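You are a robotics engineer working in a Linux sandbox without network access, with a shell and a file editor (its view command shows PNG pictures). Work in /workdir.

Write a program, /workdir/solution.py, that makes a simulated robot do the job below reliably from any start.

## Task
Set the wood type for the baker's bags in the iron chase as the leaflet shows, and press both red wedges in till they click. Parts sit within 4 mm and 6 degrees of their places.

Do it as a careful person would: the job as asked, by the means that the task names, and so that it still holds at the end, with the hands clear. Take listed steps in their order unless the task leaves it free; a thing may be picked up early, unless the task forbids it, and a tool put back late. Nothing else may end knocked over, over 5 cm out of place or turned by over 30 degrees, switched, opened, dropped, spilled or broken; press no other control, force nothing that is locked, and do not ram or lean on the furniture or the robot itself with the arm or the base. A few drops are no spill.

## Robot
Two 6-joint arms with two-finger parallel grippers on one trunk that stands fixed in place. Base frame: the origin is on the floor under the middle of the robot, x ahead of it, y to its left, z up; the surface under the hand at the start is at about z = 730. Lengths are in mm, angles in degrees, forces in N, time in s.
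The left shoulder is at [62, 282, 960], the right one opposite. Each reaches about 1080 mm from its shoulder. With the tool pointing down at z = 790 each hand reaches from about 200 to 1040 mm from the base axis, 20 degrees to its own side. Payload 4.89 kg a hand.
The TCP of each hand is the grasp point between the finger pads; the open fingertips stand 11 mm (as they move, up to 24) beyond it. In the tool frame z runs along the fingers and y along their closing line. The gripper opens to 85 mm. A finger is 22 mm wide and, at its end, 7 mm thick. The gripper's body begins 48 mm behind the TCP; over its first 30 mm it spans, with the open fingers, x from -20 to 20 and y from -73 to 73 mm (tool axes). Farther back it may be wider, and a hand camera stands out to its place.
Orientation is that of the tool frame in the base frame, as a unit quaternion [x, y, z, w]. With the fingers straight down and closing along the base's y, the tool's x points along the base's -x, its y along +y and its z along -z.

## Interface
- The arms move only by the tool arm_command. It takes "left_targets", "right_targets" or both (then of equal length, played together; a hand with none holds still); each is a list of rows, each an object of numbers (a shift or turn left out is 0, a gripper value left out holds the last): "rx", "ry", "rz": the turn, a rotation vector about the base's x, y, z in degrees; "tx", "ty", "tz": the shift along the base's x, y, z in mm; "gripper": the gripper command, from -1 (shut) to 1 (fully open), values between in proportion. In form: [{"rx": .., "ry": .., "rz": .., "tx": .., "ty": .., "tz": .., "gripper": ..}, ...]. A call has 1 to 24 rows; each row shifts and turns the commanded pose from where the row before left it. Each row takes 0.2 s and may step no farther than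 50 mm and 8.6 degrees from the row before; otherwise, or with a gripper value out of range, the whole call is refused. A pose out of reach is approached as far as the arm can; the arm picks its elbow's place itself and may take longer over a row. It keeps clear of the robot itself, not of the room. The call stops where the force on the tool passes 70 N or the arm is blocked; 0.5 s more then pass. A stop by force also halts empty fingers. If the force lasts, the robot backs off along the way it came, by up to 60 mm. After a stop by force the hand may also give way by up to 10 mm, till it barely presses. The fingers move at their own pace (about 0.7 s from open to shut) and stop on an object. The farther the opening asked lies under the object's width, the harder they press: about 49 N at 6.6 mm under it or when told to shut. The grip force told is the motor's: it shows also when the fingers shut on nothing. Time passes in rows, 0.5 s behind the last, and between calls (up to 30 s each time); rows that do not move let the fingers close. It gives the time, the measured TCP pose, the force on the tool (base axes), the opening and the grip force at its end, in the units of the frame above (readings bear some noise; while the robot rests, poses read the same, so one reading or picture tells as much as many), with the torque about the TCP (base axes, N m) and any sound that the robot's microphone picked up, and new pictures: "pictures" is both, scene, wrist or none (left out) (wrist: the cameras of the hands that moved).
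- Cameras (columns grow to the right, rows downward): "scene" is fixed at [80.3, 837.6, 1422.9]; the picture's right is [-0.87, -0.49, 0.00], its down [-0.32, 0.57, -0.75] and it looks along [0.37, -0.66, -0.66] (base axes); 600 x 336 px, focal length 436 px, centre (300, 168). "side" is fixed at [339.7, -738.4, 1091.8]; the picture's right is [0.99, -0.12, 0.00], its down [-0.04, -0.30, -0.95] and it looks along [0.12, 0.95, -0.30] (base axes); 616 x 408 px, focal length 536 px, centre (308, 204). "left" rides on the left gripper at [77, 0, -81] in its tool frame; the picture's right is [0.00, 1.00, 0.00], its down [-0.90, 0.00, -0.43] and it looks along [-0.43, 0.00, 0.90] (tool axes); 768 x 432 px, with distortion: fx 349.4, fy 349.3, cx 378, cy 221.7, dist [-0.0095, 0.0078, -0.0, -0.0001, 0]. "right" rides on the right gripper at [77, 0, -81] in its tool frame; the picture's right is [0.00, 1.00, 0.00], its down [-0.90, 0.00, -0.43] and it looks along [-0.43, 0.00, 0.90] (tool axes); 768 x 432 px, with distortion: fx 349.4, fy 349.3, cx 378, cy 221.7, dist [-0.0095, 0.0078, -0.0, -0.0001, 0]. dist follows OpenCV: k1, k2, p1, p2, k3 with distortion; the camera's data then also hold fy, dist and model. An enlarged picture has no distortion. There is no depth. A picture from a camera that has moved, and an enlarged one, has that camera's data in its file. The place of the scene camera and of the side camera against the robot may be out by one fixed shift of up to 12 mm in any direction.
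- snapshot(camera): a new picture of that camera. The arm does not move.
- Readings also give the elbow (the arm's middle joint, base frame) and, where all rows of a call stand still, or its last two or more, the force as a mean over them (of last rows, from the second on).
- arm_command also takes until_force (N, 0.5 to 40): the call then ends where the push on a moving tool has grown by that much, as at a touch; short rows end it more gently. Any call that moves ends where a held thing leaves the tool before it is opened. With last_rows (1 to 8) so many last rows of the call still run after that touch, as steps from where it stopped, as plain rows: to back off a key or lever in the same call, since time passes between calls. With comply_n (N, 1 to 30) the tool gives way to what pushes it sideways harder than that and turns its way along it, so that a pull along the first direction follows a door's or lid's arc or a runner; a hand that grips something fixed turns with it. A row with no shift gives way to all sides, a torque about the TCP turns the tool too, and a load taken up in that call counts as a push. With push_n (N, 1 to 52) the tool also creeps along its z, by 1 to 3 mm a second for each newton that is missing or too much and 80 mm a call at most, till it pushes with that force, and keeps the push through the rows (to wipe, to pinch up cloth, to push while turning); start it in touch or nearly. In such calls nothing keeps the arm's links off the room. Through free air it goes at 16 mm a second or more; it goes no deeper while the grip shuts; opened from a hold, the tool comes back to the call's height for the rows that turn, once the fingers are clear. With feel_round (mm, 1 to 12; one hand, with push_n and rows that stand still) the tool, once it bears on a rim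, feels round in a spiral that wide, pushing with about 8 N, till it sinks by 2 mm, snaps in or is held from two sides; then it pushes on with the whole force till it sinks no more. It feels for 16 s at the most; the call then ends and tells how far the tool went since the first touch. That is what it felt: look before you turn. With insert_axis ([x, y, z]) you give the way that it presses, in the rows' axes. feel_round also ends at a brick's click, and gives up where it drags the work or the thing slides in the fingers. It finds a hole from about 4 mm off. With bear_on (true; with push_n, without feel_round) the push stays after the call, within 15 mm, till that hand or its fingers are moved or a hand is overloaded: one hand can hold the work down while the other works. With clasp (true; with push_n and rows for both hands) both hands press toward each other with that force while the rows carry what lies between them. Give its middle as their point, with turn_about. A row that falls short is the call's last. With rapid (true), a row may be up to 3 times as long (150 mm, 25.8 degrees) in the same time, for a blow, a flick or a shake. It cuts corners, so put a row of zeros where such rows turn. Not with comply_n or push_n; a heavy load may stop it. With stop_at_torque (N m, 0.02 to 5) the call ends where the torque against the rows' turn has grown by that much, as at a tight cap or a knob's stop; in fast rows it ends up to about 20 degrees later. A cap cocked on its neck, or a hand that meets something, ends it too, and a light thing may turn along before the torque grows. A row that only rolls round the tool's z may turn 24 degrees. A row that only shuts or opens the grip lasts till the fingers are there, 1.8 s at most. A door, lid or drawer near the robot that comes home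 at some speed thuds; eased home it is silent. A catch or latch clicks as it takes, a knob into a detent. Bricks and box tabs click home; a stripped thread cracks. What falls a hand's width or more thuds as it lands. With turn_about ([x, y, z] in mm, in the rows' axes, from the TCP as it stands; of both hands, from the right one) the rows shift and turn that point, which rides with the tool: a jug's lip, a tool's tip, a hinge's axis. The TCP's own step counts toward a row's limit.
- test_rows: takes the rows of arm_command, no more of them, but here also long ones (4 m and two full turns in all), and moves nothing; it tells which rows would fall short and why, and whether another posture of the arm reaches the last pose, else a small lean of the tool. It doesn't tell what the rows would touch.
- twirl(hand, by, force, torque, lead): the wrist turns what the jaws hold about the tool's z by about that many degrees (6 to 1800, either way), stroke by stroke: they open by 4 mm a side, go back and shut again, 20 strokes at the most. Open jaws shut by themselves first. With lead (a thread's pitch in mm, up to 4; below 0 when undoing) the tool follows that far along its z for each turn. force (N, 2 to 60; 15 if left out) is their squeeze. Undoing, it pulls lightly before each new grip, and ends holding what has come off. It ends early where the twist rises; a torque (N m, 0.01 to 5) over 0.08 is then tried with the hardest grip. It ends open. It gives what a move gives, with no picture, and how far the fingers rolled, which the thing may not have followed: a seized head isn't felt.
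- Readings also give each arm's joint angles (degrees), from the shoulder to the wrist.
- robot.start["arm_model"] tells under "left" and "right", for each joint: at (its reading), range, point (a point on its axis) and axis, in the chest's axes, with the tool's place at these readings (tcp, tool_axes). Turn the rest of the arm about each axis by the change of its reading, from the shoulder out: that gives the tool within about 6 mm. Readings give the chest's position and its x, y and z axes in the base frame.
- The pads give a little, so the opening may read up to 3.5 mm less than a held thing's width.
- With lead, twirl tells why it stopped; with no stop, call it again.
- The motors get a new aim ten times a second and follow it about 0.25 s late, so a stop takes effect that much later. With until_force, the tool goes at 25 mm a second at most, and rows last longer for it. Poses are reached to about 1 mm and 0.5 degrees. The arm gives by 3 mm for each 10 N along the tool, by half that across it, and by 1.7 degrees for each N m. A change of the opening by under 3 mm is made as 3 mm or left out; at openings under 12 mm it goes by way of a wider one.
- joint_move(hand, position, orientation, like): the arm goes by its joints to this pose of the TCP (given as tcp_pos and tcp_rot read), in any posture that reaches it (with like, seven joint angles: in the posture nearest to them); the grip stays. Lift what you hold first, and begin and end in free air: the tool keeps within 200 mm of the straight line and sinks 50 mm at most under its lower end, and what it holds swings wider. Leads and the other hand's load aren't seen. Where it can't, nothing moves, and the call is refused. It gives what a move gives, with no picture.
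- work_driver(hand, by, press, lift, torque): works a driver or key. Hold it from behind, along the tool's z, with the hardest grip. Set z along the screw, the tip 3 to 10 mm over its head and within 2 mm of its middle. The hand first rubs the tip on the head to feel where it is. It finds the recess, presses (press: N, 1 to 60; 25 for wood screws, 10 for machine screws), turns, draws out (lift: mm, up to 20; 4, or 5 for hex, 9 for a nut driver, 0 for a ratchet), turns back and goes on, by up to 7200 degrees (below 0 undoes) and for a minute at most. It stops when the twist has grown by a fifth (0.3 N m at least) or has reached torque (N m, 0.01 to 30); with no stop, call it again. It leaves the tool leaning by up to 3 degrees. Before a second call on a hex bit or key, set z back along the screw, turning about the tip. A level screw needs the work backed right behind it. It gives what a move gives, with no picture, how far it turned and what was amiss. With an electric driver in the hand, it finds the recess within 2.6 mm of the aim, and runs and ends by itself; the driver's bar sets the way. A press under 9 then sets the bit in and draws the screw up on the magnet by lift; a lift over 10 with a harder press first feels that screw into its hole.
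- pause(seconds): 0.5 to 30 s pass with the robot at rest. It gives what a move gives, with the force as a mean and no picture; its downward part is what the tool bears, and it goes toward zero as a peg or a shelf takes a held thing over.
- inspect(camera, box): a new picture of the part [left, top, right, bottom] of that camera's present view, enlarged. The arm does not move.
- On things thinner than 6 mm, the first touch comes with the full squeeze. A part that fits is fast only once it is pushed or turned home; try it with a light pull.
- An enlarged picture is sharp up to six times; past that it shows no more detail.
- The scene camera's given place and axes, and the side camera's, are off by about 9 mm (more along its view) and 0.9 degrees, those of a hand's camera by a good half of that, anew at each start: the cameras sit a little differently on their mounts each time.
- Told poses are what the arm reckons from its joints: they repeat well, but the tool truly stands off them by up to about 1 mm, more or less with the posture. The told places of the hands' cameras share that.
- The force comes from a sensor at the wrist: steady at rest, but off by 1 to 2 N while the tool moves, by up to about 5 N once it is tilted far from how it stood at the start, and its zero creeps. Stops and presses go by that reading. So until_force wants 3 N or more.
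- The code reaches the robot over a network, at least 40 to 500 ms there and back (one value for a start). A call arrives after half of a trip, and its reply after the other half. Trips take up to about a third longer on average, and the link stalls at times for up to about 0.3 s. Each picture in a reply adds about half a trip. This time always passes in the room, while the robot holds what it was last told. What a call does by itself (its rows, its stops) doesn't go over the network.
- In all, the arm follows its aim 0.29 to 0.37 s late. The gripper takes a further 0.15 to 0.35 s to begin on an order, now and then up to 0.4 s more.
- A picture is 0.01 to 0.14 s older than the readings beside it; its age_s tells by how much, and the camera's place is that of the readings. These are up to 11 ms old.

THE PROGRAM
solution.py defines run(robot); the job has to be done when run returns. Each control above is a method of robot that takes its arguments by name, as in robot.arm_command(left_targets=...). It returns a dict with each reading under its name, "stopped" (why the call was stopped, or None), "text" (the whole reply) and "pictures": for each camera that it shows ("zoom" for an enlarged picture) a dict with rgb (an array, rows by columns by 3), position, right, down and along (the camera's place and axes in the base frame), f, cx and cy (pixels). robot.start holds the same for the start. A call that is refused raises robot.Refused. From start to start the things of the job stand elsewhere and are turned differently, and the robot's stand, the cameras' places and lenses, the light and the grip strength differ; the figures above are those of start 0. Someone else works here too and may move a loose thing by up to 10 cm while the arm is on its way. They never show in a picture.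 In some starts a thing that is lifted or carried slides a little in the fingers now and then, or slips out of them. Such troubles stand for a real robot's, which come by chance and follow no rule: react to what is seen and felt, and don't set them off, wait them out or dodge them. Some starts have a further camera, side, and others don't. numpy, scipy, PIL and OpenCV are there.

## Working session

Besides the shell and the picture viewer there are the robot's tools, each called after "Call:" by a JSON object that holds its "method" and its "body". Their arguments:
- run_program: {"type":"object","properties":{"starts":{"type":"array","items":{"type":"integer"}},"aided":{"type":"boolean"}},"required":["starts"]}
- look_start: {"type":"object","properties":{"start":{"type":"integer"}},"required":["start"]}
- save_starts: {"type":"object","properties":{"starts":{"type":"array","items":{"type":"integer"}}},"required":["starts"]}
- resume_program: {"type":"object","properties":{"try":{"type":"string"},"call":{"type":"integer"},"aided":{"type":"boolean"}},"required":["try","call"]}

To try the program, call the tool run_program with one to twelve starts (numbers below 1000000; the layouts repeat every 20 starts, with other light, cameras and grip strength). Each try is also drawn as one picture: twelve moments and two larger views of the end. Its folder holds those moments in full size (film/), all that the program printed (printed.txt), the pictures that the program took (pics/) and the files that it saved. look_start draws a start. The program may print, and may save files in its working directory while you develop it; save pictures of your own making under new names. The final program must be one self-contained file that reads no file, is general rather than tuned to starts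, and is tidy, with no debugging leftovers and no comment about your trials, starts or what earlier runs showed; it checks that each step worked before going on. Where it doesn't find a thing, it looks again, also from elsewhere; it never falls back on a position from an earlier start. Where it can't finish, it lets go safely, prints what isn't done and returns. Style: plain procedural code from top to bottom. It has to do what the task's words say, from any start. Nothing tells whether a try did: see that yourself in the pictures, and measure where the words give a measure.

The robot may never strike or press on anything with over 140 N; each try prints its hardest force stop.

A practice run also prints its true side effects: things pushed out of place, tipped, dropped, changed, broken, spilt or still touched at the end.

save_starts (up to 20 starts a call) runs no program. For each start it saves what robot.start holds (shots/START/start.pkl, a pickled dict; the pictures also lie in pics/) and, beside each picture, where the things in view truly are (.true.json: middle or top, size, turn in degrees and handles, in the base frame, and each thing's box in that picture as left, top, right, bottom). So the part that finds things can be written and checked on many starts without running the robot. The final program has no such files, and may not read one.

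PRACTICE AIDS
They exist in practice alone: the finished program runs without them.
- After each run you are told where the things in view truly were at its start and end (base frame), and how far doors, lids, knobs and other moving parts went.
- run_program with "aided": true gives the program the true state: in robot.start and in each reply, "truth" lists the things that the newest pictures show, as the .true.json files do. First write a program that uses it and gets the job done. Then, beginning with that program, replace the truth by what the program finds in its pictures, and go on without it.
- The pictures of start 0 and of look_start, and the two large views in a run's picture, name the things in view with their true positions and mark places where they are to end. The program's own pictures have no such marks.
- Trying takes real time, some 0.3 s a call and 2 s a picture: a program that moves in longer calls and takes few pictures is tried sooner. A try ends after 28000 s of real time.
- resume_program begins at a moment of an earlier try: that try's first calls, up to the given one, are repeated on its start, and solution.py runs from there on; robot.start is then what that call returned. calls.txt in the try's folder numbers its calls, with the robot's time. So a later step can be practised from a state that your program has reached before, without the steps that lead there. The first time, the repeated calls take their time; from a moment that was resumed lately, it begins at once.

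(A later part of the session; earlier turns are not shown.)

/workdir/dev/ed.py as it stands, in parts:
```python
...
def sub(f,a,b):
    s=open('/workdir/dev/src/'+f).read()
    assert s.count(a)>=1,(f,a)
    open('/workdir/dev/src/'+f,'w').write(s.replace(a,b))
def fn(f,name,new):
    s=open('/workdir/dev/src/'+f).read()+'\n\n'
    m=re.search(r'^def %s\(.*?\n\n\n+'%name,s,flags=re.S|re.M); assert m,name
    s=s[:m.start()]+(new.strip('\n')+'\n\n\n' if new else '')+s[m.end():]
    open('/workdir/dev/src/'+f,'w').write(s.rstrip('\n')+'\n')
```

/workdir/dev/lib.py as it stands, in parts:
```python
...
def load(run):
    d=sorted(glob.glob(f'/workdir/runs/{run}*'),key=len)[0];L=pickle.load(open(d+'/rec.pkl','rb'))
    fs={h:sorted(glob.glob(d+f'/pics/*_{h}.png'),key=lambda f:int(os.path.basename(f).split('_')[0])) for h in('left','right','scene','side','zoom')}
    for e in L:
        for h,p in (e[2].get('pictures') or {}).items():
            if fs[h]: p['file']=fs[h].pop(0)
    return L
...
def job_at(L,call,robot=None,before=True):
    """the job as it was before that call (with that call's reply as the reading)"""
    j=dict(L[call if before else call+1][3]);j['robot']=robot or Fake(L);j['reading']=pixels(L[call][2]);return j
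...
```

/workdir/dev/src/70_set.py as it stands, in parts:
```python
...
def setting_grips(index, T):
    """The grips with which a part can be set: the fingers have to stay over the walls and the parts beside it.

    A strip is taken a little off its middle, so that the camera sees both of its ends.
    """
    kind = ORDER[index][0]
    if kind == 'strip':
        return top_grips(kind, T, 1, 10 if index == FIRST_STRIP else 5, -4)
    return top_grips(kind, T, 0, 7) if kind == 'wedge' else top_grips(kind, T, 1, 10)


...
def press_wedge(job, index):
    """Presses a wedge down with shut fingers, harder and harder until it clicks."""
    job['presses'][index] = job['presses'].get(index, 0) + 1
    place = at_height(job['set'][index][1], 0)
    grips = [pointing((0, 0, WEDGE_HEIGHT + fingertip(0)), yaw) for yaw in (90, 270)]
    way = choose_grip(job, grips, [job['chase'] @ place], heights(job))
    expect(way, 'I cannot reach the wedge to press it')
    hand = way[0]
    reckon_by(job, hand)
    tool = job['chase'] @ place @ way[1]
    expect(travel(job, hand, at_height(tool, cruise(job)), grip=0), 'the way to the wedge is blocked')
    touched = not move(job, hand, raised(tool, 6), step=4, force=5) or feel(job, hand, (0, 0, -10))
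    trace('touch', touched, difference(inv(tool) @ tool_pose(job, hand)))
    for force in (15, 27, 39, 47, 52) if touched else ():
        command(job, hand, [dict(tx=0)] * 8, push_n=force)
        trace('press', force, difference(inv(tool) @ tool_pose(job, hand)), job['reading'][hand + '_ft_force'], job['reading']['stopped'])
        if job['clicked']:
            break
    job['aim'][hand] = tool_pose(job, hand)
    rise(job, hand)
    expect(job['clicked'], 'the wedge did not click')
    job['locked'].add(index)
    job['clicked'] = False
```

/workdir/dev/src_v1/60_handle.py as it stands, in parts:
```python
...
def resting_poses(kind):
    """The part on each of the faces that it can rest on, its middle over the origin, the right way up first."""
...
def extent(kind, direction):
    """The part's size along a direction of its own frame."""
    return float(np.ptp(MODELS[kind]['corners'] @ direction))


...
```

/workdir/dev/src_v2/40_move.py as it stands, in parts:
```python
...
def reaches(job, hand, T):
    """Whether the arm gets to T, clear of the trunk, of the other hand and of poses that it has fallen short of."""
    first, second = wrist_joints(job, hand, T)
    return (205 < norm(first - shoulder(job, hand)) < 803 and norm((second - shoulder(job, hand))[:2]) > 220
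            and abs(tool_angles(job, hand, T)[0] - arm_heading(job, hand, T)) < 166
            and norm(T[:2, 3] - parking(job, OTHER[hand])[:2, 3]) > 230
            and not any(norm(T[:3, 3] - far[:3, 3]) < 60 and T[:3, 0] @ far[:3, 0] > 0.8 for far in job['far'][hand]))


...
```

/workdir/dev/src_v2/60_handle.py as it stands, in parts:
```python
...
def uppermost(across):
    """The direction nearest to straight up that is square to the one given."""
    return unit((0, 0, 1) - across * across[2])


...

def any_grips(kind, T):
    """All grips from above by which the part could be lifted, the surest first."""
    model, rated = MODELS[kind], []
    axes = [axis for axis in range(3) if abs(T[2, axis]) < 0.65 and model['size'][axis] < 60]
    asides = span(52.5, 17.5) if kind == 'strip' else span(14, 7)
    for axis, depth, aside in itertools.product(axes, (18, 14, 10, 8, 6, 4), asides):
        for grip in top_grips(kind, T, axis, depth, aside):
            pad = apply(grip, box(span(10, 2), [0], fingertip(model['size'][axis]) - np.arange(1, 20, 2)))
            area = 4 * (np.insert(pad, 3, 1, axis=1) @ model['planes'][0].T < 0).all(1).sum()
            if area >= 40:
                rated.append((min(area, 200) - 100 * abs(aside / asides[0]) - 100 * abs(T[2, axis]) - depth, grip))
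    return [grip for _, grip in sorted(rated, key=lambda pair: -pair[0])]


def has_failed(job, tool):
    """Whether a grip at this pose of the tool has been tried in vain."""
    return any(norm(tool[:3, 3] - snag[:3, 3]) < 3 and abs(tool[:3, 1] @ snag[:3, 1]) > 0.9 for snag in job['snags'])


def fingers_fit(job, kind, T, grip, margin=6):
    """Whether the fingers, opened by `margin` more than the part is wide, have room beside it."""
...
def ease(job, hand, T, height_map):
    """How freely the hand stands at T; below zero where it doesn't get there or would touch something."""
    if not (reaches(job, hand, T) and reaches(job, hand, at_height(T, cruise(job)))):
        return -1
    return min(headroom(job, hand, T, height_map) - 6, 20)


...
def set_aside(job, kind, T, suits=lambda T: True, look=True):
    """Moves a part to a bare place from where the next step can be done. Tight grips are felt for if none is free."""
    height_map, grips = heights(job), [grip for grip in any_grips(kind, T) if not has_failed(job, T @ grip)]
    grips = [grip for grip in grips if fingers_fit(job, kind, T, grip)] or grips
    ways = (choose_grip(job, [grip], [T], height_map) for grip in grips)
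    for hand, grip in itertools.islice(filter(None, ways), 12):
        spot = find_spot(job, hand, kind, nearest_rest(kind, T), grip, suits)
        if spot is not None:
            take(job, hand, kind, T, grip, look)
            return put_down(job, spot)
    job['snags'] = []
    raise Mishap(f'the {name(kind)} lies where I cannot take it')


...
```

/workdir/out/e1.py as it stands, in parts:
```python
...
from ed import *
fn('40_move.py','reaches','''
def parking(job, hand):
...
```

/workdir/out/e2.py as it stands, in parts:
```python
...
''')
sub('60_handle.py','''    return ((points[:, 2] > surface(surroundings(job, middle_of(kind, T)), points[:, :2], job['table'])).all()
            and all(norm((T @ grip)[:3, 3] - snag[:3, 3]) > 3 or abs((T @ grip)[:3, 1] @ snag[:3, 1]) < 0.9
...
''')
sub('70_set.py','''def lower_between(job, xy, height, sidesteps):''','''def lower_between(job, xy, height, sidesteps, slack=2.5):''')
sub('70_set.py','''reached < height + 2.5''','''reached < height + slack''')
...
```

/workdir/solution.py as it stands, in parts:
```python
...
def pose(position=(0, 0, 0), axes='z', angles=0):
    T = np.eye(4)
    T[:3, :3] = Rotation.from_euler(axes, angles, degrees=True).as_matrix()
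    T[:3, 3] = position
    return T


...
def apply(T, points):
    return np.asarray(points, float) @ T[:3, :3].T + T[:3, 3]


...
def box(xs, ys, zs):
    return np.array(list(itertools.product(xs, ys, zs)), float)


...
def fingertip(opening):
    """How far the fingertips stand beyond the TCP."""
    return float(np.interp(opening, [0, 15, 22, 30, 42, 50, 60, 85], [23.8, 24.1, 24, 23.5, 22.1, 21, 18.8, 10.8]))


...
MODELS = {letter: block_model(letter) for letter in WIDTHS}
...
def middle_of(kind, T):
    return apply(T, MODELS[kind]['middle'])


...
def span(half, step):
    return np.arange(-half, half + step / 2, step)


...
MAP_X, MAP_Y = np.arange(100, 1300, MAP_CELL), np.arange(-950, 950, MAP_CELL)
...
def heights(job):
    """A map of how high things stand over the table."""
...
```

View /workdir/out/a.png

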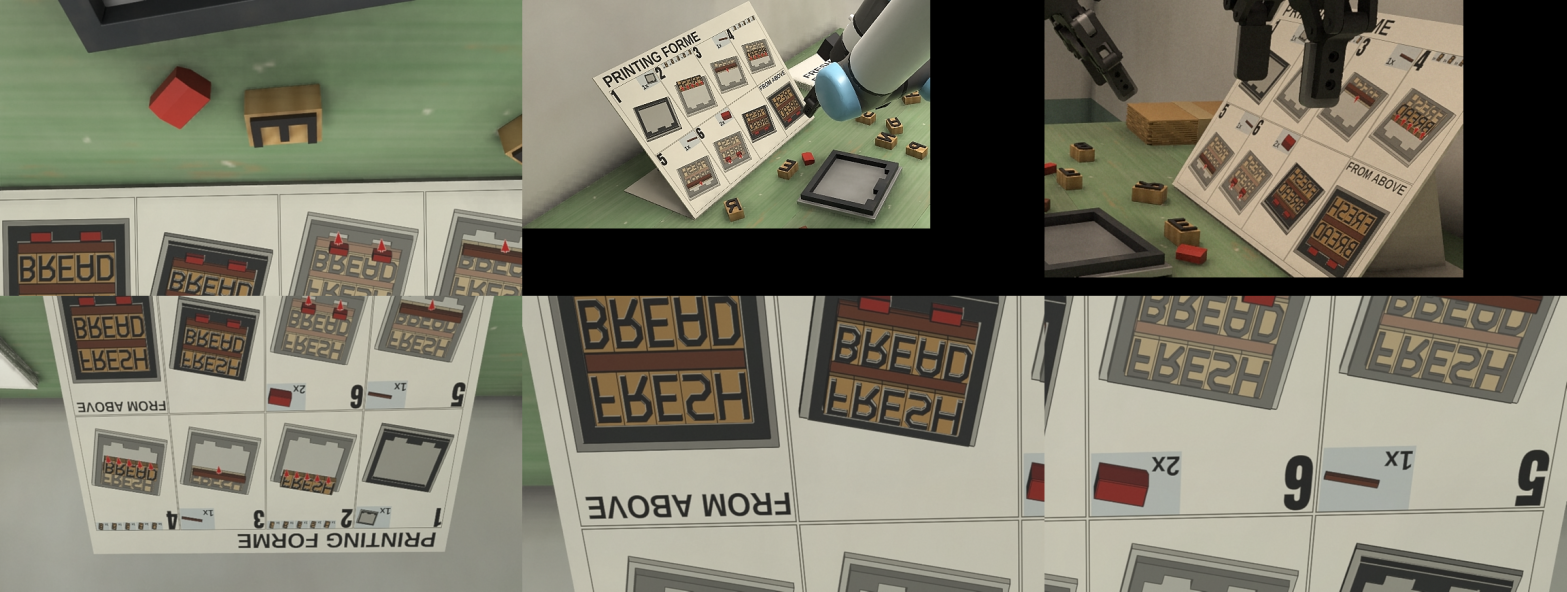

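Call:
{"method": "run_program", "body": {"starts": [27,29,30,31,32,33,35,36,37,38,39,41]}}

```text
start 27: the program ran to its end; ended at 972 s after 386 calls; force stops 0; side effects: none; picture: runs/018_start27/film.png
truly, at the start (base frame, mm): iron chase middle [587.0, 21.0, 742.0], turned 10.0 degrees; letter f block middle [652.0, 194.0, 742.0], turned -14.0 degrees; letter r block middle [800.0, 191.0, 742.0], turned 46.0 degrees; letter e block middle [647.0, -388.0, 742.0], turned 151.0 degrees; letter s block middle [507.0, -259.0, 742.0], turned -29.0 degrees; letter h block middle [816.0, -221.0, 742.0], turned 126.0 degrees; spacer strip middle [635.0, 320.0, 737.0], turned 2.0 degrees; letter b block middle [817.0, 26.0, 742.0], turned 154.0 degrees; letter r block middle [774.0, -61.0, 742.0], turned -42.0 degrees; letter e block middle [708.0, 418.0, 742.0], turned -139.0 degrees; letter a block middle [764.0, -301.0, 742.0], turned -178.0 degrees; letter d block middle [736.0, 60.0, 742.0], turned -124.0 degrees; spacer strip middle [710.0, -265.0, 737.0], turned -90.0 degrees; locking wedge middle [756.0, 318.0, 737.0], turned 178.0 degrees; locking wedge middle [559.0, -247.0, 737.0], turned -90.0 degrees; letter n block middle [668.0, -155.0, 742.0], turned -88.0 degrees
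truly, at the end (base frame, mm): iron chase middle [587.0, 21.0, 742.0], turned 10.0 degrees; letter f block middle [636.0, 72.0, 754.0], turned 10.0 degrees; letter r block middle [618.0, 11.0, 754.0], turned 10.0 degrees; letter e block middle [584.0, 63.0, 754.0], turned 10.0 degrees; letter s block middle [558.0, 59.0, 754.0], turned 10.0 degrees; letter h block middle [529.0, 54.0, 754.0], turned -170.0 degrees; spacer strip middle [594.0, -22.0, 749.0], turned -170.0 degrees; letter b block middle [645.0, 16.0, 754.0], turned 10.0 degrees; letter r block middle [610.0, 68.0, 754.0], turned 10.0 degrees; letter e block middle [592.0, 7.0, 754.0], turned 10.0 degrees; letter a block middle [565.0, 2.0, 754.0], turned 10.0 degrees; letter d block middle [537.0, -2.0, 754.0], turned 10.0 degrees; spacer strip middle [585.0, 35.0, 749.0], turned 10.0 degrees; locking wedge middle [563.0, -43.0, 753.0], turned -170.0 degrees; locking wedge middle [632.0, -31.0, 753.0], turned -171.0 degrees; letter p block middle [590.0, -155.0, 742.0], turned -94.0 degrees
FRESH BREAD is set, and both wedges have clicked in.

start 29: the program ran to its end; ended at 1200 s after 412 calls; force stops 0; side effects: none; picture: runs/018_start29/film.png
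truly, at the start (base frame, mm): iron chase middle [636.0, -50.0, 742.0], turned -90.0 degrees; letter f block middle [415.0, 327.0, 742.0], turned 98.0 degrees; letter r block middle [404.0, -8.0, 742.0], turned -139.0 degrees; letter e block middle [702.0, -231.0, 742.0], turned 177.0 degrees; letter s block middle [470.0, -47.0, 742.0], turned -10.0 degrees; letter h block middle [505.0, -403.0, 742.0], turned -167.0 degrees; spacer strip middle [618.0, 209.0, 737.0], turned -166.0 degrees; letter b block middle [630.0, 324.0, 742.0], turned 55.0 degrees; letter r block middle [685.0, 88.0, 742.0], turned 98.0 degrees; letter e block middle [779.0, -100.0, 742.0], turned -15.0 degrees; letter a block middle [763.0, -220.0, 742.0], turned 149.0 degrees; letter d block middle [724.0, 312.0, 742.0], turned -122.0 degrees; spacer strip middle [711.0, -348.0, 737.0], turned 140.0 degrees; locking wedge middle [663.0, 138.0, 737.0], turned 27.0 degrees; locking wedge middle [456.0, -237.0, 737.0], turned -126.0 degrees; letter n block middle [618.0, -205.0, 742.0], turned -88.0 degrees
truly, at the end (base frame, mm): iron chase middle [636.0, -50.0, 742.0], turned -90.0 degrees; letter f block middle [678.0, -107.0, 754.0], turned -90.0 degrees; letter r block middle [678.0, -80.0, 754.0], turned -90.0 degrees; letter e block middle [621.0, -52.0, 754.0], turned -90.0 degrees; letter s block middle [678.0, -27.0, 754.0], turned -90.0 degrees; letter h block middle [678.0, 2.0, 754.0], turned 90.0 degrees; spacer strip middle [649.0, -50.0, 749.0], turned 90.0 degrees; letter b block middle [621.0, -106.0, 754.0], turned -90.0 degrees; letter r block middle [621.0, -79.0, 754.0], turned -90.0 degrees; letter e block middle [678.0, -54.0, 754.0], turned -90.0 degrees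; letter a block middle [621.0, -25.0, 754.0], turned -90.0 degrees; letter d block middle [621.0, 3.0, 754.0], turned -90.0 degrees; spacer strip middle [592.0, -50.0, 749.0], turned -90.0 degrees; locking wedge middle [577.0, -85.0, 753.0], turned -90.0 degrees; locking wedge middle [577.0, -15.0, 753.0], turned 90.0 degrees; letter p block middle [540.0, -205.0, 742.0], turned -94.0 degrees
Trying again: the letter B is no longer where it was.
FRESH BREAD is set, and both wedges have clicked in.

start 30: the program ran to its end; ended at 1192 s after 446 calls; force stops 0; side effects: none; picture: runs/018_start30/film.png
truly, at the start (base frame, mm): iron chase middle [687.0, -136.0, 742.0], turned -178.0 degrees; letter f block middle [522.0, 155.0, 742.0], turned 121.0 degrees; letter r block middle [374.0, 281.0, 742.0], turned 126.0 degrees; letter e block middle [487.0, -431.0, 742.0], turned 176.0 degrees; letter s block middle [441.0, -202.0, 742.0], turned 12.0 degrees; letter h block middle [395.0, -394.0, 742.0], turned -120.0 degrees; spacer strip middle [693.0, 71.0, 737.0], turned -154.0 degrees; letter b block middle [530.0, 226.0, 742.0], turned 163.0 degrees; letter r block middle [483.0, -93.0, 742.0], turned 30.0 degrees; letter e block middle [426.0, 73.0, 742.0], turned 31.0 degrees; letter a block middle [600.0, -572.0, 742.0], turned 67.0 degrees; letter d block middle [584.0, -6.0, 742.0], turned -30.0 degrees; spacer strip middle [543.0, -419.0, 737.0], turned -76.0 degrees; locking wedge middle [539.0, 56.0, 737.0], turned 128.0 degrees; locking wedge middle [602.0, -345.0, 737.0], turned 81.0 degrees; leaflet middle [901.0, -128.0, 863.0], turned -88.0 degrees
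truly, at the end (base frame, mm): iron chase middle [687.0, -136.0, 742.0], turned -178.0 degrees; letter f block middle [632.0, -180.0, 754.0], turned -178.0 degrees; letter r block middle [657.0, -122.0, 754.0], turned -178.0 degrees; letter e block middle [684.0, -121.0, 754.0], turned -178.0 degrees; letter s block middle [711.0, -177.0, 754.0], turned -178.0 degrees; letter h block middle [740.0, -176.0, 754.0], turned -178.0 degrees; spacer strip middle [687.0, -150.0, 749.0], turned -178.0 degrees; letter b block middle [630.0, -124.0, 754.0], turned -178.0 degrees; letter r block middle [658.0, -179.0, 754.0], turned -178.0 degrees; letter e block middle [685.0, -178.0, 754.0], turned -178.0 degrees; letter a block middle [711.0, -120.0, 754.0], turned -178.0 degrees; letter d block middle [740.0, -119.0, 754.0], turned -178.0 degrees; spacer strip middle [686.0, -92.0, 749.0], turned 2.0 degrees; locking wedge middle [650.0, -79.0, 753.0], turned 2.0 degrees; locking wedge middle [720.0, -76.0, 753.0], turned -178.0 degrees; letter p block middle [490.0, -255.0, 742.0], turned -94.0 degrees
Trying again: the letter R slipped out of the fingers.
FRESH BREAD is set, and both wedges have clicked in.

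start 31: the program ran to its end; ended at 1002 s after 399 calls; force stops 0; side effects: none; picture: runs/018_start31/film.png
truly, at the start (base frame, mm): iron chase middle [816.0, -44.0, 742.0], turned -162.0 degrees; letter f block middle [669.0, 363.0, 742.0], turned -7.0 degrees; letter r block middle [588.0, 214.0, 742.0], turned -2.0 degrees; letter e block middle [541.0, -14.0, 742.0], turned 19.0 degrees; letter s block middle [880.0, -235.0, 742.0], turned 122.0 degrees; letter h block middle [664.0, -153.0, 742.0], turned 92.0 degrees; spacer strip middle [851.0, 294.0, 737.0], turned 171.0 degrees; letter b block middle [586.0, 356.0, 742.0], turned -144.0 degrees; letter r block middle [799.0, 166.0, 742.0], turned 130.0 degrees; letter e block middle [613.0, -78.0, 742.0], turned -11.0 degrees; letter a block middle [642.0, -305.0, 742.0], turned -83.0 degrees; letter d block middle [763.0, 234.0, 742.0], turned -153.0 degrees; spacer strip middle [617.0, -359.0, 737.0], turned -178.0 degrees; locking wedge middle [638.0, 137.0, 737.0], turned 148.0 degrees; locking wedge middle [636.0, -480.0, 737.0], turned 7.0 degrees; letter p block middle [640.0, -205.0, 742.0], turned -94.0 degrees
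truly, at the end (base frame, mm): iron chase middle [816.0, -44.0, 742.0], turned -162.0 degrees; letter f block middle [775.0, -101.0, 754.0], turned -162.0 degrees; letter r block middle [784.0, -39.0, 754.0], turned -162.0 degrees; letter e block middle [825.0, -85.0, 754.0], turned -162.0 degrees; letter s block middle [850.0, -77.0, 754.0], turned 18.0 degrees; letter h block middle [878.0, -68.0, 754.0], turned 18.0 degrees; spacer strip middle [802.0, -2.0, 749.0], turned 18.0 degrees; letter b block middle [758.0, -47.0, 754.0], turned -162.0 degrees; letter r block middle [800.0, -93.0, 754.0], turned -162.0 degrees; letter e block middle [809.0, -30.0, 754.0], turned -162.0 degrees; letter a block middle [835.0, -22.0, 754.0], turned -162.0 degrees; letter d block middle [862.0, -13.0, 754.0], turned -162.0 degrees; spacer strip middle [819.0, -57.0, 749.0], turned -162.0 degrees; locking wedge middle [764.0, 2.0, 753.0], turned 18.0 degrees; locking wedge middle [831.0, 23.0, 753.0], turned 18.0 degrees; letter p block middle [640.0, -205.0, 742.0], turned -94.0 degrees
FRESH BREAD is set, and both wedges have clicked in.

start 32: the program ran to its end; ended at 1288 s after 478 calls; force stops 0; side effects: none; picture: runs/018_start32/film.png
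truly, at the start (base frame, mm): iron chase middle [729.0, -32.0, 742.0], turned 13.0 degrees; letter f block middle [467.0, 354.0, 742.0], turned 64.0 degrees; letter r block middle [627.0, 208.0, 742.0], turned 56.0 degrees; letter e block middle [498.0, -99.0, 742.0], turned -68.0 degrees; letter s block middle [567.0, -275.0, 742.0], turned 159.0 degrees; letter h block middle [731.0, -354.0, 742.0], turned 130.0 degrees; spacer strip middle [656.0, 135.0, 737.0], turned 10.0 degrees; letter b block middle [644.0, 307.0, 742.0], turned -11.0 degrees; letter r block middle [734.0, 322.0, 742.0], turned -51.0 degrees; letter e block middle [377.0, 157.0, 742.0], turned 154.0 degrees; letter a block middle [390.0, -205.0, 742.0], turned -63.0 degrees; letter d block middle [857.0, 173.0, 742.0], turned 68.0 degrees; spacer strip middle [634.0, -315.0, 737.0], turned 99.0 degrees; locking wedge middle [457.0, 248.0, 737.0], turned -133.0 degrees; locking wedge middle [819.0, -179.0, 737.0], turned -134.0 degrees; letter n block middle [618.0, -205.0, 742.0], turned -88.0 degrees
truly, at the end (base frame, mm): iron chase middle [729.0, -32.0, 742.0], turned 13.0 degrees; letter f block middle [775.0, 22.0, 754.0], turned 13.0 degrees; letter r block middle [749.0, 16.0, 754.0], turned 13.0 degrees; letter e block middle [723.0, 10.0, 754.0], turned 13.0 degrees; letter s block middle [697.0, 4.0, 754.0], turned -167.0 degrees; letter h block middle [669.0, -2.0, 754.0], turned -167.0 degrees; spacer strip middle [726.0, -19.0, 749.0], turned -167.0 degrees; letter b block middle [787.0, -34.0, 754.0], turned 13.0 degrees; letter r block middle [760.0, -40.0, 754.0], turned 13.0 degrees; letter e block middle [734.0, -46.0, 754.0], turned 13.0 degrees; letter a block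 middle [708.0, -52.0, 754.0], turned 13.0 degrees; letter d block middle [680.0, -58.0, 754.0], turned 13.0 degrees; spacer strip middle [738.0, -75.0, 749.0], turned 12.0 degrees; locking wedge middle [776.0, -82.0, 753.0], turned -168.0 degrees; locking wedge middle [707.0, -97.0, 753.0], turned 12.0 degrees; letter p block middle [540.0, -205.0, 742.0], turned -94.0 degrees
Trying again: the letter S is no longer where it was.
Trying again: the letter D slipped out of the fingers.
Trying again: the wedge slipped out of the fingers.
FRESH BREAD is set, and both wedges have clicked in.

start 33: the program ran to its end; ended at 973 s after 368 calls; force stops 0; side effects: none; picture: runs/018_start33/film.png
truly, at the start (base frame, mm): iron chase middle [581.0, 21.0, 742.0], turned 92.0 degrees; letter f block middle [876.0, 142.0, 742.0], turned 170.0 degrees; letter r block middle [450.0, 136.0, 742.0], turned 140.0 degrees; letter e block middle [555.0, -233.0, 742.0], turned -151.0 degrees; letter s block middle [786.0, -57.0, 742.0], turned -128.0 degrees; letter h block middle [867.0, -50.0, 742.0], turned 92.0 degrees; spacer strip middle [761.0, 360.0, 737.0], turned 68.0 degrees; letter b block middle [792.0, 156.0, 742.0], turned 108.0 degrees; letter r block middle [563.0, 158.0, 742.0], turned -51.0 degrees; letter e block middle [755.0, 91.0, 742.0], turned 160.0 degrees; letter a block middle [795.0, 26.0, 742.0], turned 138.0 degrees; letter d block middle [563.0, 246.0, 742.0], turned -140.0 degrees; spacer strip middle [696.0, -281.0, 737.0], turned 98.0 degrees; locking wedge middle [537.0, 328.0, 737.0], turned -49.0 degrees; locking wedge middle [729.0, -446.0, 737.0], turned 141.0 degrees; letter p block middle [640.0, -105.0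, 742.0], turned -94.0 degrees
truly, at the end (base frame, mm): iron chase middle [581.0, 21.0, 742.0], turned 92.0 degrees; letter f block middle [537.0, 76.0, 754.0], turned 92.0 degrees; letter r block middle [538.0, 50.0, 754.0], turned 92.0 degrees; letter e block middle [539.0, 23.0, 754.0], turned 92.0 degrees; letter s block middle [540.0, -3.0, 754.0], turned -88.0 degrees; letter h block middle [541.0, -32.0, 754.0], turned 92.0 degrees; spacer strip middle [625.0, 22.0, 749.0], turned -88.0 degrees; letter b block middle [594.0, 77.0, 754.0], turned 92.0 degrees; letter r block middle [595.0, 50.0, 754.0], turned 92.0 degrees; letter e block middle [596.0, 24.0, 754.0], turned 92.0 degrees; letter a block middle [597.0, -3.0, 754.0], turned 92.0 degrees; letter d block middle [598.0, -32.0, 754.0], turned 92.0 degrees; spacer strip middle [567.0, 21.0, 749.0], turned 92.0 degrees; locking wedge middle [638.0, 58.0, 753.0], turned -88.0 degrees; locking wedge middle [641.0, -12.0, 753.0], turned 92.0 degrees
Trying again: the wedge slipped out of the fingers.
FRESH BREAD is set, and both wedges have clicked in.

start 35: the program ran to its end; ended at 1027 s after 392 calls; force stops 0; side effects: none; picture: runs/018_start35/film.png
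truly, at the start (base frame, mm): iron chase middle [676.0, -11.0, 742.0], turned -178.0 degrees; letter f block middle [691.0, 246.0, 742.0], turned 45.0 degrees; letter r block middle [617.0, 231.0, 742.0], turned 22.0 degrees; letter e block middle [523.0, -2.0, 742.0], turned -13.0 degrees; letter s block middle [525.0, -457.0, 742.0], turned -64.0 degrees; letter h block middle [344.0, -206.0, 742.0], turned -52.0 degrees; spacer strip middle [426.0, 120.0, 737.0], turned 148.0 degrees; letter b block middle [542.0, 121.0, 742.0], turned -100.0 degrees; letter r block middle [552.0, 402.0, 742.0], turned -54.0 degrees; letter e block middle [409.0, 321.0, 742.0], turned 136.0 degrees; letter a block middle [544.0, -299.0, 742.0], turned 75.0 degrees; letter d block middle [718.0, 154.0, 742.0], turned -48.0 degrees; spacer strip middle [733.0, -227.0, 737.0], turned 80.0 degrees; locking wedge middle [516.0, 208.0, 737.0], turned -30.0 degrees; locking wedge middle [517.0, -124.0, 737.0], turned 73.0 degrees; letter n block middle [568.0, -205.0, 742.0], turned -88.0 degrees
truly, at the end (base frame, mm): iron chase middle [676.0, -11.0, 742.0], turned -178.0 degrees; letter f block middle [620.0, -54.0, 754.0], turned -178.0 degrees; letter r block middle [647.0, -54.0, 754.0], turned -178.0 degrees; letter e block middle [673.0, -53.0, 754.0], turned -178.0 degrees; letter s block middle [700.0, -52.0, 754.0], turned -178.0 degrees; letter h block middle [729.0, -51.0, 754.0], turned -178.0 degrees; spacer strip middle [676.0, -24.0, 749.0], turned 2.0 degrees; letter b block middle [619.0, 2.0, 754.0], turned -178.0 degrees; letter r block middle [647.0, 3.0, 754.0], turned -178.0 degrees; letter e block middle [673.0, 4.0, 754.0], turned -178.0 degrees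; letter a block middle [700.0, 5.0, 754.0], turned -178.0 degrees; letter d block middle [728.0, 6.0, 754.0], turned -178.0 degrees; spacer strip middle [674.0, 33.0, 749.0], turned -178.0 degrees; locking wedge middle [709.0, 49.0, 753.0], turned -178.0 degrees; locking wedge middle [639.0, 47.0, 753.0], turned 2.0 degrees; letter p block middle [490.0, -205.0, 742.0], turned -94.0 degrees
FRESH BREAD is set, and both wedges have clicked in.

start 36: the program ran to its end; ended at 1086 s after 397 calls; force stops 0; side effects: none; picture: runs/018_start36/film.png
truly, at the start (base frame, mm): iron chase middle [598.0, -32.0, 742.0], turned -179.0 degrees; letter f block middle [673.0, 202.0, 742.0], turned 162.0 degrees; letter r block middle [779.0, 219.0, 742.0], turned 111.0 degrees; letter e block middle [743.0, -26.0, 742.0], turned -158.0 degrees; letter s block middle [781.0, -114.0, 742.0], turned -64.0 degrees; letter h block middle [495.0, -295.0, 742.0], turned -152.0 degrees; spacer strip middle [816.0, 319.0, 737.0], turned -146.0 degrees; letter b block middle [692.0, 409.0, 742.0], turned 121.0 degrees; letter r block middle [794.0, 25.0, 742.0], turned 178.0 degrees; letter e block middle [699.0, 124.0, 742.0], turned -89.0 degrees; letter a block middle [616.0, -254.0, 742.0], turned 85.0 degrees; letter d block middle [484.0, 158.0, 742.0], turned -59.0 degrees; spacer strip middle [840.0, -311.0, 737.0], turned -116.0 degrees; locking wedge middle [846.0, 170.0, 737.0], turned -162.0 degrees; locking wedge middle [677.0, -265.0, 737.0], turned 74.0 degrees; letter p block middle [640.0, -155.0, 742.0], turned -94.0 degrees
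truly, at the end (base frame, mm): iron chase middle [598.0, -32.0, 742.0], turned -179.0 degrees; letter f block middle [542.0, -75.0, 754.0], turned -179.0 degrees; letter r block middle [569.0, -18.0, 754.0], turned -179.0 degrees; letter e block middle [596.0, -16.0, 754.0], turned -178.0 degrees; letter s block middle [622.0, -73.0, 754.0], turned -179.0 degrees; letter h block middle [651.0, -73.0, 754.0], turned 1.0 degrees; spacer strip middle [599.0, -46.0, 749.0], turned -179.0 degrees; letter b block middle [542.0, -18.0, 754.0], turned -179.0 degrees; letter r block middle [569.0, -75.0, 754.0], turned -179.0 degrees; letter e block middle [595.0, -74.0, 754.0], turned -179.0 degrees; letter a block middle [623.0, -17.0, 754.0], turned -179.0 degrees; letter d block middle [651.0, -16.0, 754.0], turned -179.0 degrees; spacer strip middle [597.0, 12.0, 749.0], turned 2.0 degrees; locking wedge middle [632.0, 28.0, 753.0], turned 1.0 degrees; locking wedge middle [562.0, 26.0, 753.0], turned 1.0 degrees
Trying again: the letter S is no longer where it was.
FRESH BREAD is set, and both wedges have clicked in.

start 37: the program ran to its end; ended at 529 s after 192 calls; force stops 0; side effects: none; picture: runs/018_start37/film.png
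truly, at the start (base frame, mm): iron chase middle [655.0, -66.0, 742.0], turned 5.0 degrees; letter f block middle [550.0, 331.0, 742.0], turned -114.0 degrees; letter r block middle [635.0, 162.0, 742.0], turned 172.0 degrees; letter e block middle [536.0, -287.0, 742.0], turned -42.0 degrees; letter s block middle [414.0, -261.0, 742.0], turned -123.0 degrees; letter h block middle [322.0, -363.0, 742.0], turned 40.0 degrees; spacer strip middle [677.0, 324.0, 737.0], turned 141.0 degrees; letter b block middle [690.0, 69.0, 742.0], turned 166.0 degrees; letter r block middle [547.0, 74.0, 742.0], turned 130.0 degrees; letter e block middle [500.0, -115.0, 742.0], turned 23.0 degrees; letter a block middle [636.0, -219.0, 742.0], turned -63.0 degrees; letter d block middle [461.0, 308.0, 742.0], turned -13.0 degrees; spacer strip middle [515.0, -539.0, 737.0], turned 114.0 degrees; locking wedge middle [397.0, 36.0, 737.0], turned -50.0 degrees; locking wedge middle [669.0, -492.0, 737.0], turned 32.0 degrees; letter p block middle [490.0, -205.0, 742.0], turned -94.0 degrees
truly, at the end (base frame, mm): iron chase middle [655.0, -66.0, 742.0], turned 5.0 degrees; letter f block middle [708.0, -19.0, 754.0], turned 5.0 degrees; letter r block middle [635.0, 162.0, 742.0], turned 172.0 degrees; letter e block middle [536.0, -287.0, 742.0], turned -42.0 degrees; letter s block middle [628.0, -27.0, 754.0], turned -175.0 degrees; letter h block middle [322.0, -363.0, 742.0], turned 40.0 degrees; spacer strip middle [677.0, 324.0, 737.0], turned 141.0 degrees; letter b block middle [690.0, 69.0, 742.0], turned 166.0 degrees; letter r block middle [681.0, -22.0, 754.0], turned 5.0 degrees; letter e block middle [655.0, -24.0, 754.0], turned 5.0 degrees; letter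 a block middle [636.0, -219.0, 742.0], turned -63.0 degrees; letter d block middle [461.0, 308.0, 742.0], turned -13.0 degrees; spacer strip middle [515.0, -539.0, 737.0], turned 114.0 degrees; locking wedge middle [397.0, 36.0, 737.0], turned -50.0 degrees; locking wedge middle [669.0, -492.0, 737.0], turned 32.0 degrees; letter p block middle [490.0, -205.0, 742.0], turned -94.0 degrees
Trying again: the letter H lies where I cannot take it.
Trying again: the letter H lies where I cannot take it.
Trying again: the letter H lies where I cannot take it.
Trying again: the letter H lies where I cannot take it.
Trying again: the letter H lies where I cannot take it.
Trying again: the letter H lies where I cannot take it.
Trying again: the letter H lies where I cannot take it.
Trying again: the letter H lies where I cannot take it.
Trying again: the letter H lies where I cannot take it.
Trying again: the letter H lies where I cannot take it.
Trying again: the letter H lies where I cannot take it.
Trying again: the letter H lies where I cannot take it.
Trying again: the letter H lies where I cannot take it.
Trying again: the letter H lies where I cannot take it.
Trying again: the letter H lies where I cannot take it.
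Trying again: the letter H lies where I cannot take it.
Trying again: the letter H lies where I cannot take it.
Trying again: the letter H lies where I cannot take it.
Trying again: the letter H lies where I cannot take it.
Trying again: the letter H lies where I cannot take it.
Trying again: the letter H lies where I cannot take it.
Trying again: the letter H lies where I cannot take it.
Trying again: the letter H lies where I cannot take it.
Trying again: the letter H lies where I cannot take it.
Trying again: the letter H lies where I cannot take it.
Trying again: the letter H lies where I cannot take it.
Trying again: the letter H lies where I cannot take it.
Trying again: the letter H lies where I cannot take it.
Trying again: the letter H lies where I cannot take it.
Trying again: the letter H lies where I cannot take it.
Trying again: the letter H lies where I cannot take it.
Giving up: the same step keeps going wrong.
Not done: the letter H (part 5) is not set; the strip (part 6) is not set; the letter B (part 7) is not set; the letter R (part 8) is not set; the letter E (part 9) is not set; the letter A (part 10) is not set; the letter D (part 11) is not set; the strip (part 12) is not set; the wedge (part 13) is not set; the wedge (part 14) is not set; wedge 1 has not clicked in; wedge 2 has not clicked in.

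start 38: the program ran to its end; ended at 1141 s after 449 calls; force stops 0; side effects: none; picture: runs/018_start38/film.png
truly, at the start (base frame, mm): iron chase middle [551.0, 9.0, 742.0], turned 178.0 degrees; letter f block middle [378.0, 93.0, 742.0], turned 37.0 degrees; letter r block middle [781.0, 121.0, 742.0], turned -157.0 degrees; letter e block middle [431.0, -246.0, 742.0], turned -49.0 degrees; letter s block middle [558.0, -266.0, 742.0], turned 120.0 degrees; letter h block middle [683.0, -200.0, 742.0], turned 130.0 degrees; spacer strip middle [625.0, 284.0, 737.0], turned -178.0 degrees; letter b block middle [699.0, 418.0, 742.0], turned -25.0 degrees; letter r block middle [741.0, -73.0, 742.0], turned 32.0 degrees; letter e block middle [718.0, 113.0, 742.0], turned -22.0 degrees; letter a block middle [613.0, -410.0, 742.0], turned -123.0 degrees; letter d block middle [570.0, 194.0, 742.0], turned -158.0 degrees; spacer strip middle [696.0, -303.0, 737.0], turned 23.0 degrees; locking wedge middle [408.0, 358.0, 737.0], turned 135.0 degrees; locking wedge middle [762.0, -155.0, 737.0], turned -43.0 degrees; letter n block middle [618.0, -155.0, 742.0], turned -88.0 degrees
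truly, at the end (base frame, mm): iron chase middle [551.0, 9.0, 742.0], turned 178.0 degrees; letter f block middle [493.0, -31.0, 754.0], turned 178.0 degrees; letter r block middle [523.0, 25.0, 754.0], turned 178.0 degrees; letter e block middle [550.0, 24.0, 754.0], turned 178.0 degrees; letter s block middle [572.0, -34.0, 754.0], turned -2.0 degrees; letter h block middle [601.0, -35.0, 754.0], turned -2.0 degrees; spacer strip middle [550.0, -5.0, 749.0], turned 178.0 degrees; letter b block middle [496.0, 26.0, 754.0], turned 178.0 degrees; letter r block middle [519.0, -32.0, 754.0], turned 178.0 degrees; letter e block middle [546.0, -33.0, 754.0], turned 178.0 degrees; letter a block middle [576.0, 23.0, 754.0], turned 178.0 degrees; letter d block middle [605.0, 21.0, 754.0], turned 178.0 degrees; spacer strip middle [553.0, 53.0, 749.0], turned 178.0 degrees; locking wedge middle [589.0, 66.0, 753.0], turned -2.0 degrees; locking wedge middle [519.0, 69.0, 753.0], turned -2.0 degrees; letter p block middle [540.0, -155.0, 742.0], turned -94.0 degrees
Trying again: the letter H is no longer where it was.
Trying again: the letter D slipped out of the fingers.
FRESH BREAD is set, and both wedges have clicked in.

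start 39: the program ran to its end; ended at 975 s after 394 calls; force stops 0; side effects: none; picture: runs/018_start39/film.png
truly, at the start (base frame, mm): iron chase middle [645.0, -127.0, 742.0], turned -3.0 degrees; letter f block middle [411.0, -146.0, 742.0], turned -104.0 degrees; letter r block middle [498.0, 8.0, 742.0], turned -65.0 degrees; letter e block middle [712.0, -380.0, 742.0], turned -22.0 degrees; letter s block middle [655.0, -411.0, 742.0], turned 25.0 degrees; letter h block middle [578.0, 58.0, 742.0], turned -11.0 degrees; spacer strip middle [652.0, 70.0, 737.0], turned -105.0 degrees; letter b block middle [453.0, 70.0, 742.0], turned -172.0 degrees; letter r block middle [501.0, 231.0, 742.0], turned -112.0 degrees; letter e block middle [425.0, 165.0, 742.0], turned 177.0 degrees; letter a block middle [649.0, -312.0, 742.0], turned -119.0 degrees; letter d block middle [610.0, 238.0, 742.0], turned -13.0 degrees; spacer strip middle [330.0, -246.0, 737.0], turned 54.0 degrees; locking wedge middle [732.0, 180.0, 737.0], turned -26.0 degrees; locking wedge middle [572.0, -497.0, 737.0], turned -154.0 degrees; letter p block middle [490.0, -255.0, 742.0], turned -94.0 degrees
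truly, at the end (base frame, mm): iron chase middle [645.0, -127.0, 742.0], turned -3.0 degrees; letter f block middle [703.0, -88.0, 754.0], turned -3.0 degrees; letter r block middle [677.0, -87.0, 754.0], turned -3.0 degrees; letter e block middle [646.0, -142.0, 754.0], turned -3.0 degrees; letter s block middle [624.0, -84.0, 754.0], turned -3.0 degrees; letter h block middle [595.0, -83.0, 754.0], turned -3.0 degrees; spacer strip middle [645.0, -114.0, 749.0], turned -3.0 degrees; letter b block middle [700.0, -145.0, 754.0], turned -3.0 degrees; letter r block middle [673.0, -144.0, 754.0], turned -3.0 degrees; letter e block middle [650.0, -86.0, 754.0], turned -3.0 degrees; letter a block middle [619.0, -141.0, 754.0], turned -3.0 degrees; letter d block middle [591.0, -140.0, 754.0], turned -3.0 degrees; spacer strip middle [643.0, -171.0, 749.0], turned 178.0 degrees; locking wedge middle [677.0, -188.0, 753.0], turned 177.0 degrees; locking wedge middle [607.0, -185.0, 753.0], turned 177.0 degrees; letter p block middle [490.0, -255.0, 742.0], turned -94.0 degrees
Trying again: the wedge is no longer where it was.
FRESH BREAD is set, and both wedges have clicked in.

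start 41: the program ran to its end; ended at 928 s after 375 calls; force stops 0; side effects: none; picture: runs/018_start41/film.png
truly, at the start (base frame, mm): iron chase middle [680.0, 51.0, 742.0], turned -94.0 degrees; letter f block middle [869.0, 231.0, 742.0], turned -97.0 degrees; letter r block middle [489.0, 441.0, 742.0], turned -100.0 degrees; letter e block middle [512.0, -287.0, 742.0], turned 71.0 degrees; letter s block middle [640.0, -198.0, 742.0], turned -78.0 degrees; letter h block middle [441.0, -129.0, 742.0], turned 21.0 degrees; spacer strip middle [693.0, 263.0, 737.0], turned -16.0 degrees; letter b block middle [481.0, 67.0, 742.0], turned -123.0 degrees; letter r block middle [839.0, 99.0, 742.0], turned 176.0 degrees; letter e block middle [846.0, 175.0, 742.0], turned -25.0 degrees; letter a block middle [802.0, -198.0, 742.0], turned 174.0 degrees; letter d block middle [557.0, 258.0, 742.0], turned 175.0 degrees; spacer strip middle [770.0, -107.0, 737.0], turned -152.0 degrees; locking wedge middle [793.0, 425.0, 737.0], turned -108.0 degrees; locking wedge middle [710.0, -274.0, 737.0], turned 23.0 degrees; letter n block middle [668.0, -105.0, 742.0], turned -88.0 degrees
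truly, at the end (base frame, mm): iron chase middle [680.0, 51.0, 742.0], turned -94.0 degrees; letter f block middle [719.0, -9.0, 754.0], turned -94.0 degrees; letter r block middle [664.0, 23.0, 754.0], turned -94.0 degrees; letter e block middle [722.0, 44.0, 754.0], turned -94.0 degrees; letter s block middle [724.0, 71.0, 754.0], turned 86.0 degrees; letter h block middle [726.0, 100.0, 754.0], turned -94.0 degrees; spacer strip middle [637.0, 54.0, 749.0], turned -94.0 degrees; letter b block middle [662.0, -4.0, 754.0], turned -94.0 degrees; letter r block middle [720.0, 18.0, 754.0], turned -94.0 degrees; letter e block middle [665.0, 50.0, 754.0], turned -94.0 degrees; letter a block middle [667.0, 76.0, 754.0], turned -94.0 degrees; letter d block middle [669.0, 105.0, 754.0], turned -94.0 degrees; spacer strip middle [694.0, 49.0, 749.0], turned -94.0 degrees; locking wedge middle [624.0, 89.0, 753.0], turned -95.0 degrees; locking wedge middle [619.0, 20.0, 753.0], turned -93.0 degrees
Not done: the wedge (part 13) is not seen in its place.
```

```bash
cd /workdir; cp solution.py out/solution_018.py; cat dev/drops.py; cat > out/e3.py <<'EOF'
import sys; sys.path.insert(0,'dev')
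from ed import *
sub('40_move.py',"(205 < norm(first","(170 < norm(first")
fn('60_handle.py','top_grips','''
def top_grips(kind, T, axis, depth, aside=0, lean=0):
    """Both grips from above (the tool's pose in the part's frame) that close along an axis, `depth` under the top."""
    up, grips = uppermost(T[:3, axis]), []
    for closing in (T[:3, axis], -T[:3, axis]):
        tips = pose(middle_of(kind, T) + (extent(kind, up @ T[:3, :3]) / 2 - depth) * up)
        tips[:3, :3] = np.column_stack([np.cross(up, closing), closing, -up])
        tool = tips @ pose((aside, 0, 0), 'y', lean) @ pose((0, 0, -fingertip(MODELS[kind]['size'][axis])))
        grips.append(inv(T) @ tool)
    return grips
''')
fn('60_handle.py','any_grips','''
def any_grips(kind, T):
    """All grips from above by which the part could be lifted, the surest first.

    Those that lean come last; they serve for a part that lies too near a shoulder or too far from it.
    """
    model, rated = MODELS[kind], []
    axes = [axis for axis in range(3) if abs(T[2, axis]) < 0.65 and model['size'][axis] < 60]
    asides = span(52.5, 17.5) if kind == 'strip' else span(14, 7)
    for axis, depth, aside, lean in itertools.product(axes, (18, 14, 10, 8, 6, 4), asides, (0, 24, -24)):
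        for grip in top_grips(kind, T, axis, depth, aside, lean):
            pad = apply(grip, box(span(10, 2), [0], fingertip(model['size'][axis]) - np.arange(1, 20, 2)))
            area = 4 * (np.insert(pad, 3, 1, axis=1) @ model['planes'][0].T < 0).all(1).sum()
            if area >= 40:
                doubts = 100 * abs(aside / asides[0]) + 100 * abs(T[2, axis]) + depth + 5 * abs(lean)
                rated.append((min(area, 200) - doubts, grip))
    return [grip for _, grip in sorted(rated, key=lambda pair: -pair[0])]
''')
sub('60_handle.py','''    grips = [grip for grip in grips if fingers_fit(job, kind, T, grip)] or grips
''','''    grips.sort(key=lambda grip: not fingers_fit(job, kind, T, grip))
''')
sub('60_handle.py','Those that lean come last;','Those that lean rate low;')
sub('70_set.py','''    job['locked'].add(index)
    job['clicked'] = False
''','''    job['locked'].add(index)
    job['set'][index], job['clicked'] = ('wedge', place), False
''')
EOF
python out/e3.py; cp out/stub.py solution.py
cat > out/t14.py <<'EOF'
import sys,time; sys.path.insert(0,'dev')
from lib import *
L=load('017_start25');j=job_at(L,40);j['things']=[];hm=heights(j)
rows,cols=np.nonzero(j['top']);print('table x',MAP_X[cols].min(),MAP_X[cols].max(),'y',MAP_Y[rows].min(),MAP_Y[rows].max())
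for kind,rest in (('H',0),('strip',0),('wedge',1)):
    G={}
    for yaw in (0,45,90,135):
        T=pose((0,0,j['table']),'z',yaw)@resting_poses(kind)[rest]
        P=pose((500,-300,0))@T
        G[yaw]=T,[g for g in any_grips(kind,T) if fingers_fit(j,kind,P,g)]
    print(kind,[len(g) for _,g in G.values()])
    for x in (260,290,320,350):
        print(x,' '.join(''.join('.' if any(ease(j,h,pose((x,y,0))@T@g,hm)>=0 for g in gs for h in ('right','left')) else 'X' for T,gs in G.values()) for y in (-600,-500,-420,-340,-260,-150,0)))
EOF
python out/t14.py
```

```text
import lib,numpy as np
from lib import *
def install(robot,p=1.0,first=0):
    rng=np.random.default_rng(int(robot.start['pictures']['left']['rgb'][::7,::7].sum()))
    done=set();orig=lib.hover
    def hover(job,place):
        i=len(job['set'])
        if i in done or i<first or rng.random()>p:
            done.add(i);return orig(job,place)
        done.add(i);held=job['held'];hand=held['hand']
        near=rng.random()<.5
        xy=place[:2,3]+rng.normal(0,5,2) if near else rng.uniform(-85,85,2)
        P=pose((*xy,0),'z',rng.normal(0,2 if near else 25))
        tool=at_height(job['chase']@P@held['grip'],cruise(job)-(rng.uniform(0,18) if near else 0))
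        if not reaches(job,hand,tool): return orig(job,place)
        travel(job,hand,at_height(tool,cruise(job)));move(job,hand,tool)
        job['held']=None
        v=np.zeros(2) if near else rng.normal(0,12,2)
        shift(job,hand,(*v*4,0),step=max(1,norm(v)),grip=held['width']+14)
        job['stray']=tool_pose(job,hand)[:2,3]
        trace('TESTDROP',held['kind'],i,near,difference(P)[[0,1,5]],v)
        raise Mishap('test drop')
    lib.hover=hover
def shove(job):
    way=choose_grip(job,[pointing((0,OUTER_Y+20,5+fingertip(0)),a) for a in (0,180)],[job['chase']],heights(job))
    h=way[0];tool=job['chase']@way[1]
    travel(job,h,at_height(tool,cruise(job)),grip=0);move(job,h,tool,step=4,force=5)
    feel(job,h,chase_way(job,np.array([0,-30,0])),force=35)
    trace('SHOVE',difference(inv(job['chase'])@tool_pose(job,h)),job['reading'][h+'_ft_force'])
    shift(job,h,chase_way(job,np.array([0,8,0])));rise(job,h);park(job,h)
table x 212 1088 y -766 870
H [272, 272, 272, 272]
260 .... .... .... .... .... .... ....
290 .... .... .... .... .... .... ....
320 .... .... .... .... .... .... ....
350 .... .... .... .... .... .... ....
strip [140, 140, 140, 140]
260 .... .... ..X. .... .... .... ....
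290 .... .... ..X. .... .... .... ....
320 .... .... .... .... .... .... ....
350 .... .... .... .... .... .... ....
wedge [138, 138, 138, 138]
260 .... .... .... .... .... .... ....
290 .... .... .... .... .... .... ....
320 .... .... .... .... .... .... ....
350 .... .... .... .... .... .... ....
```

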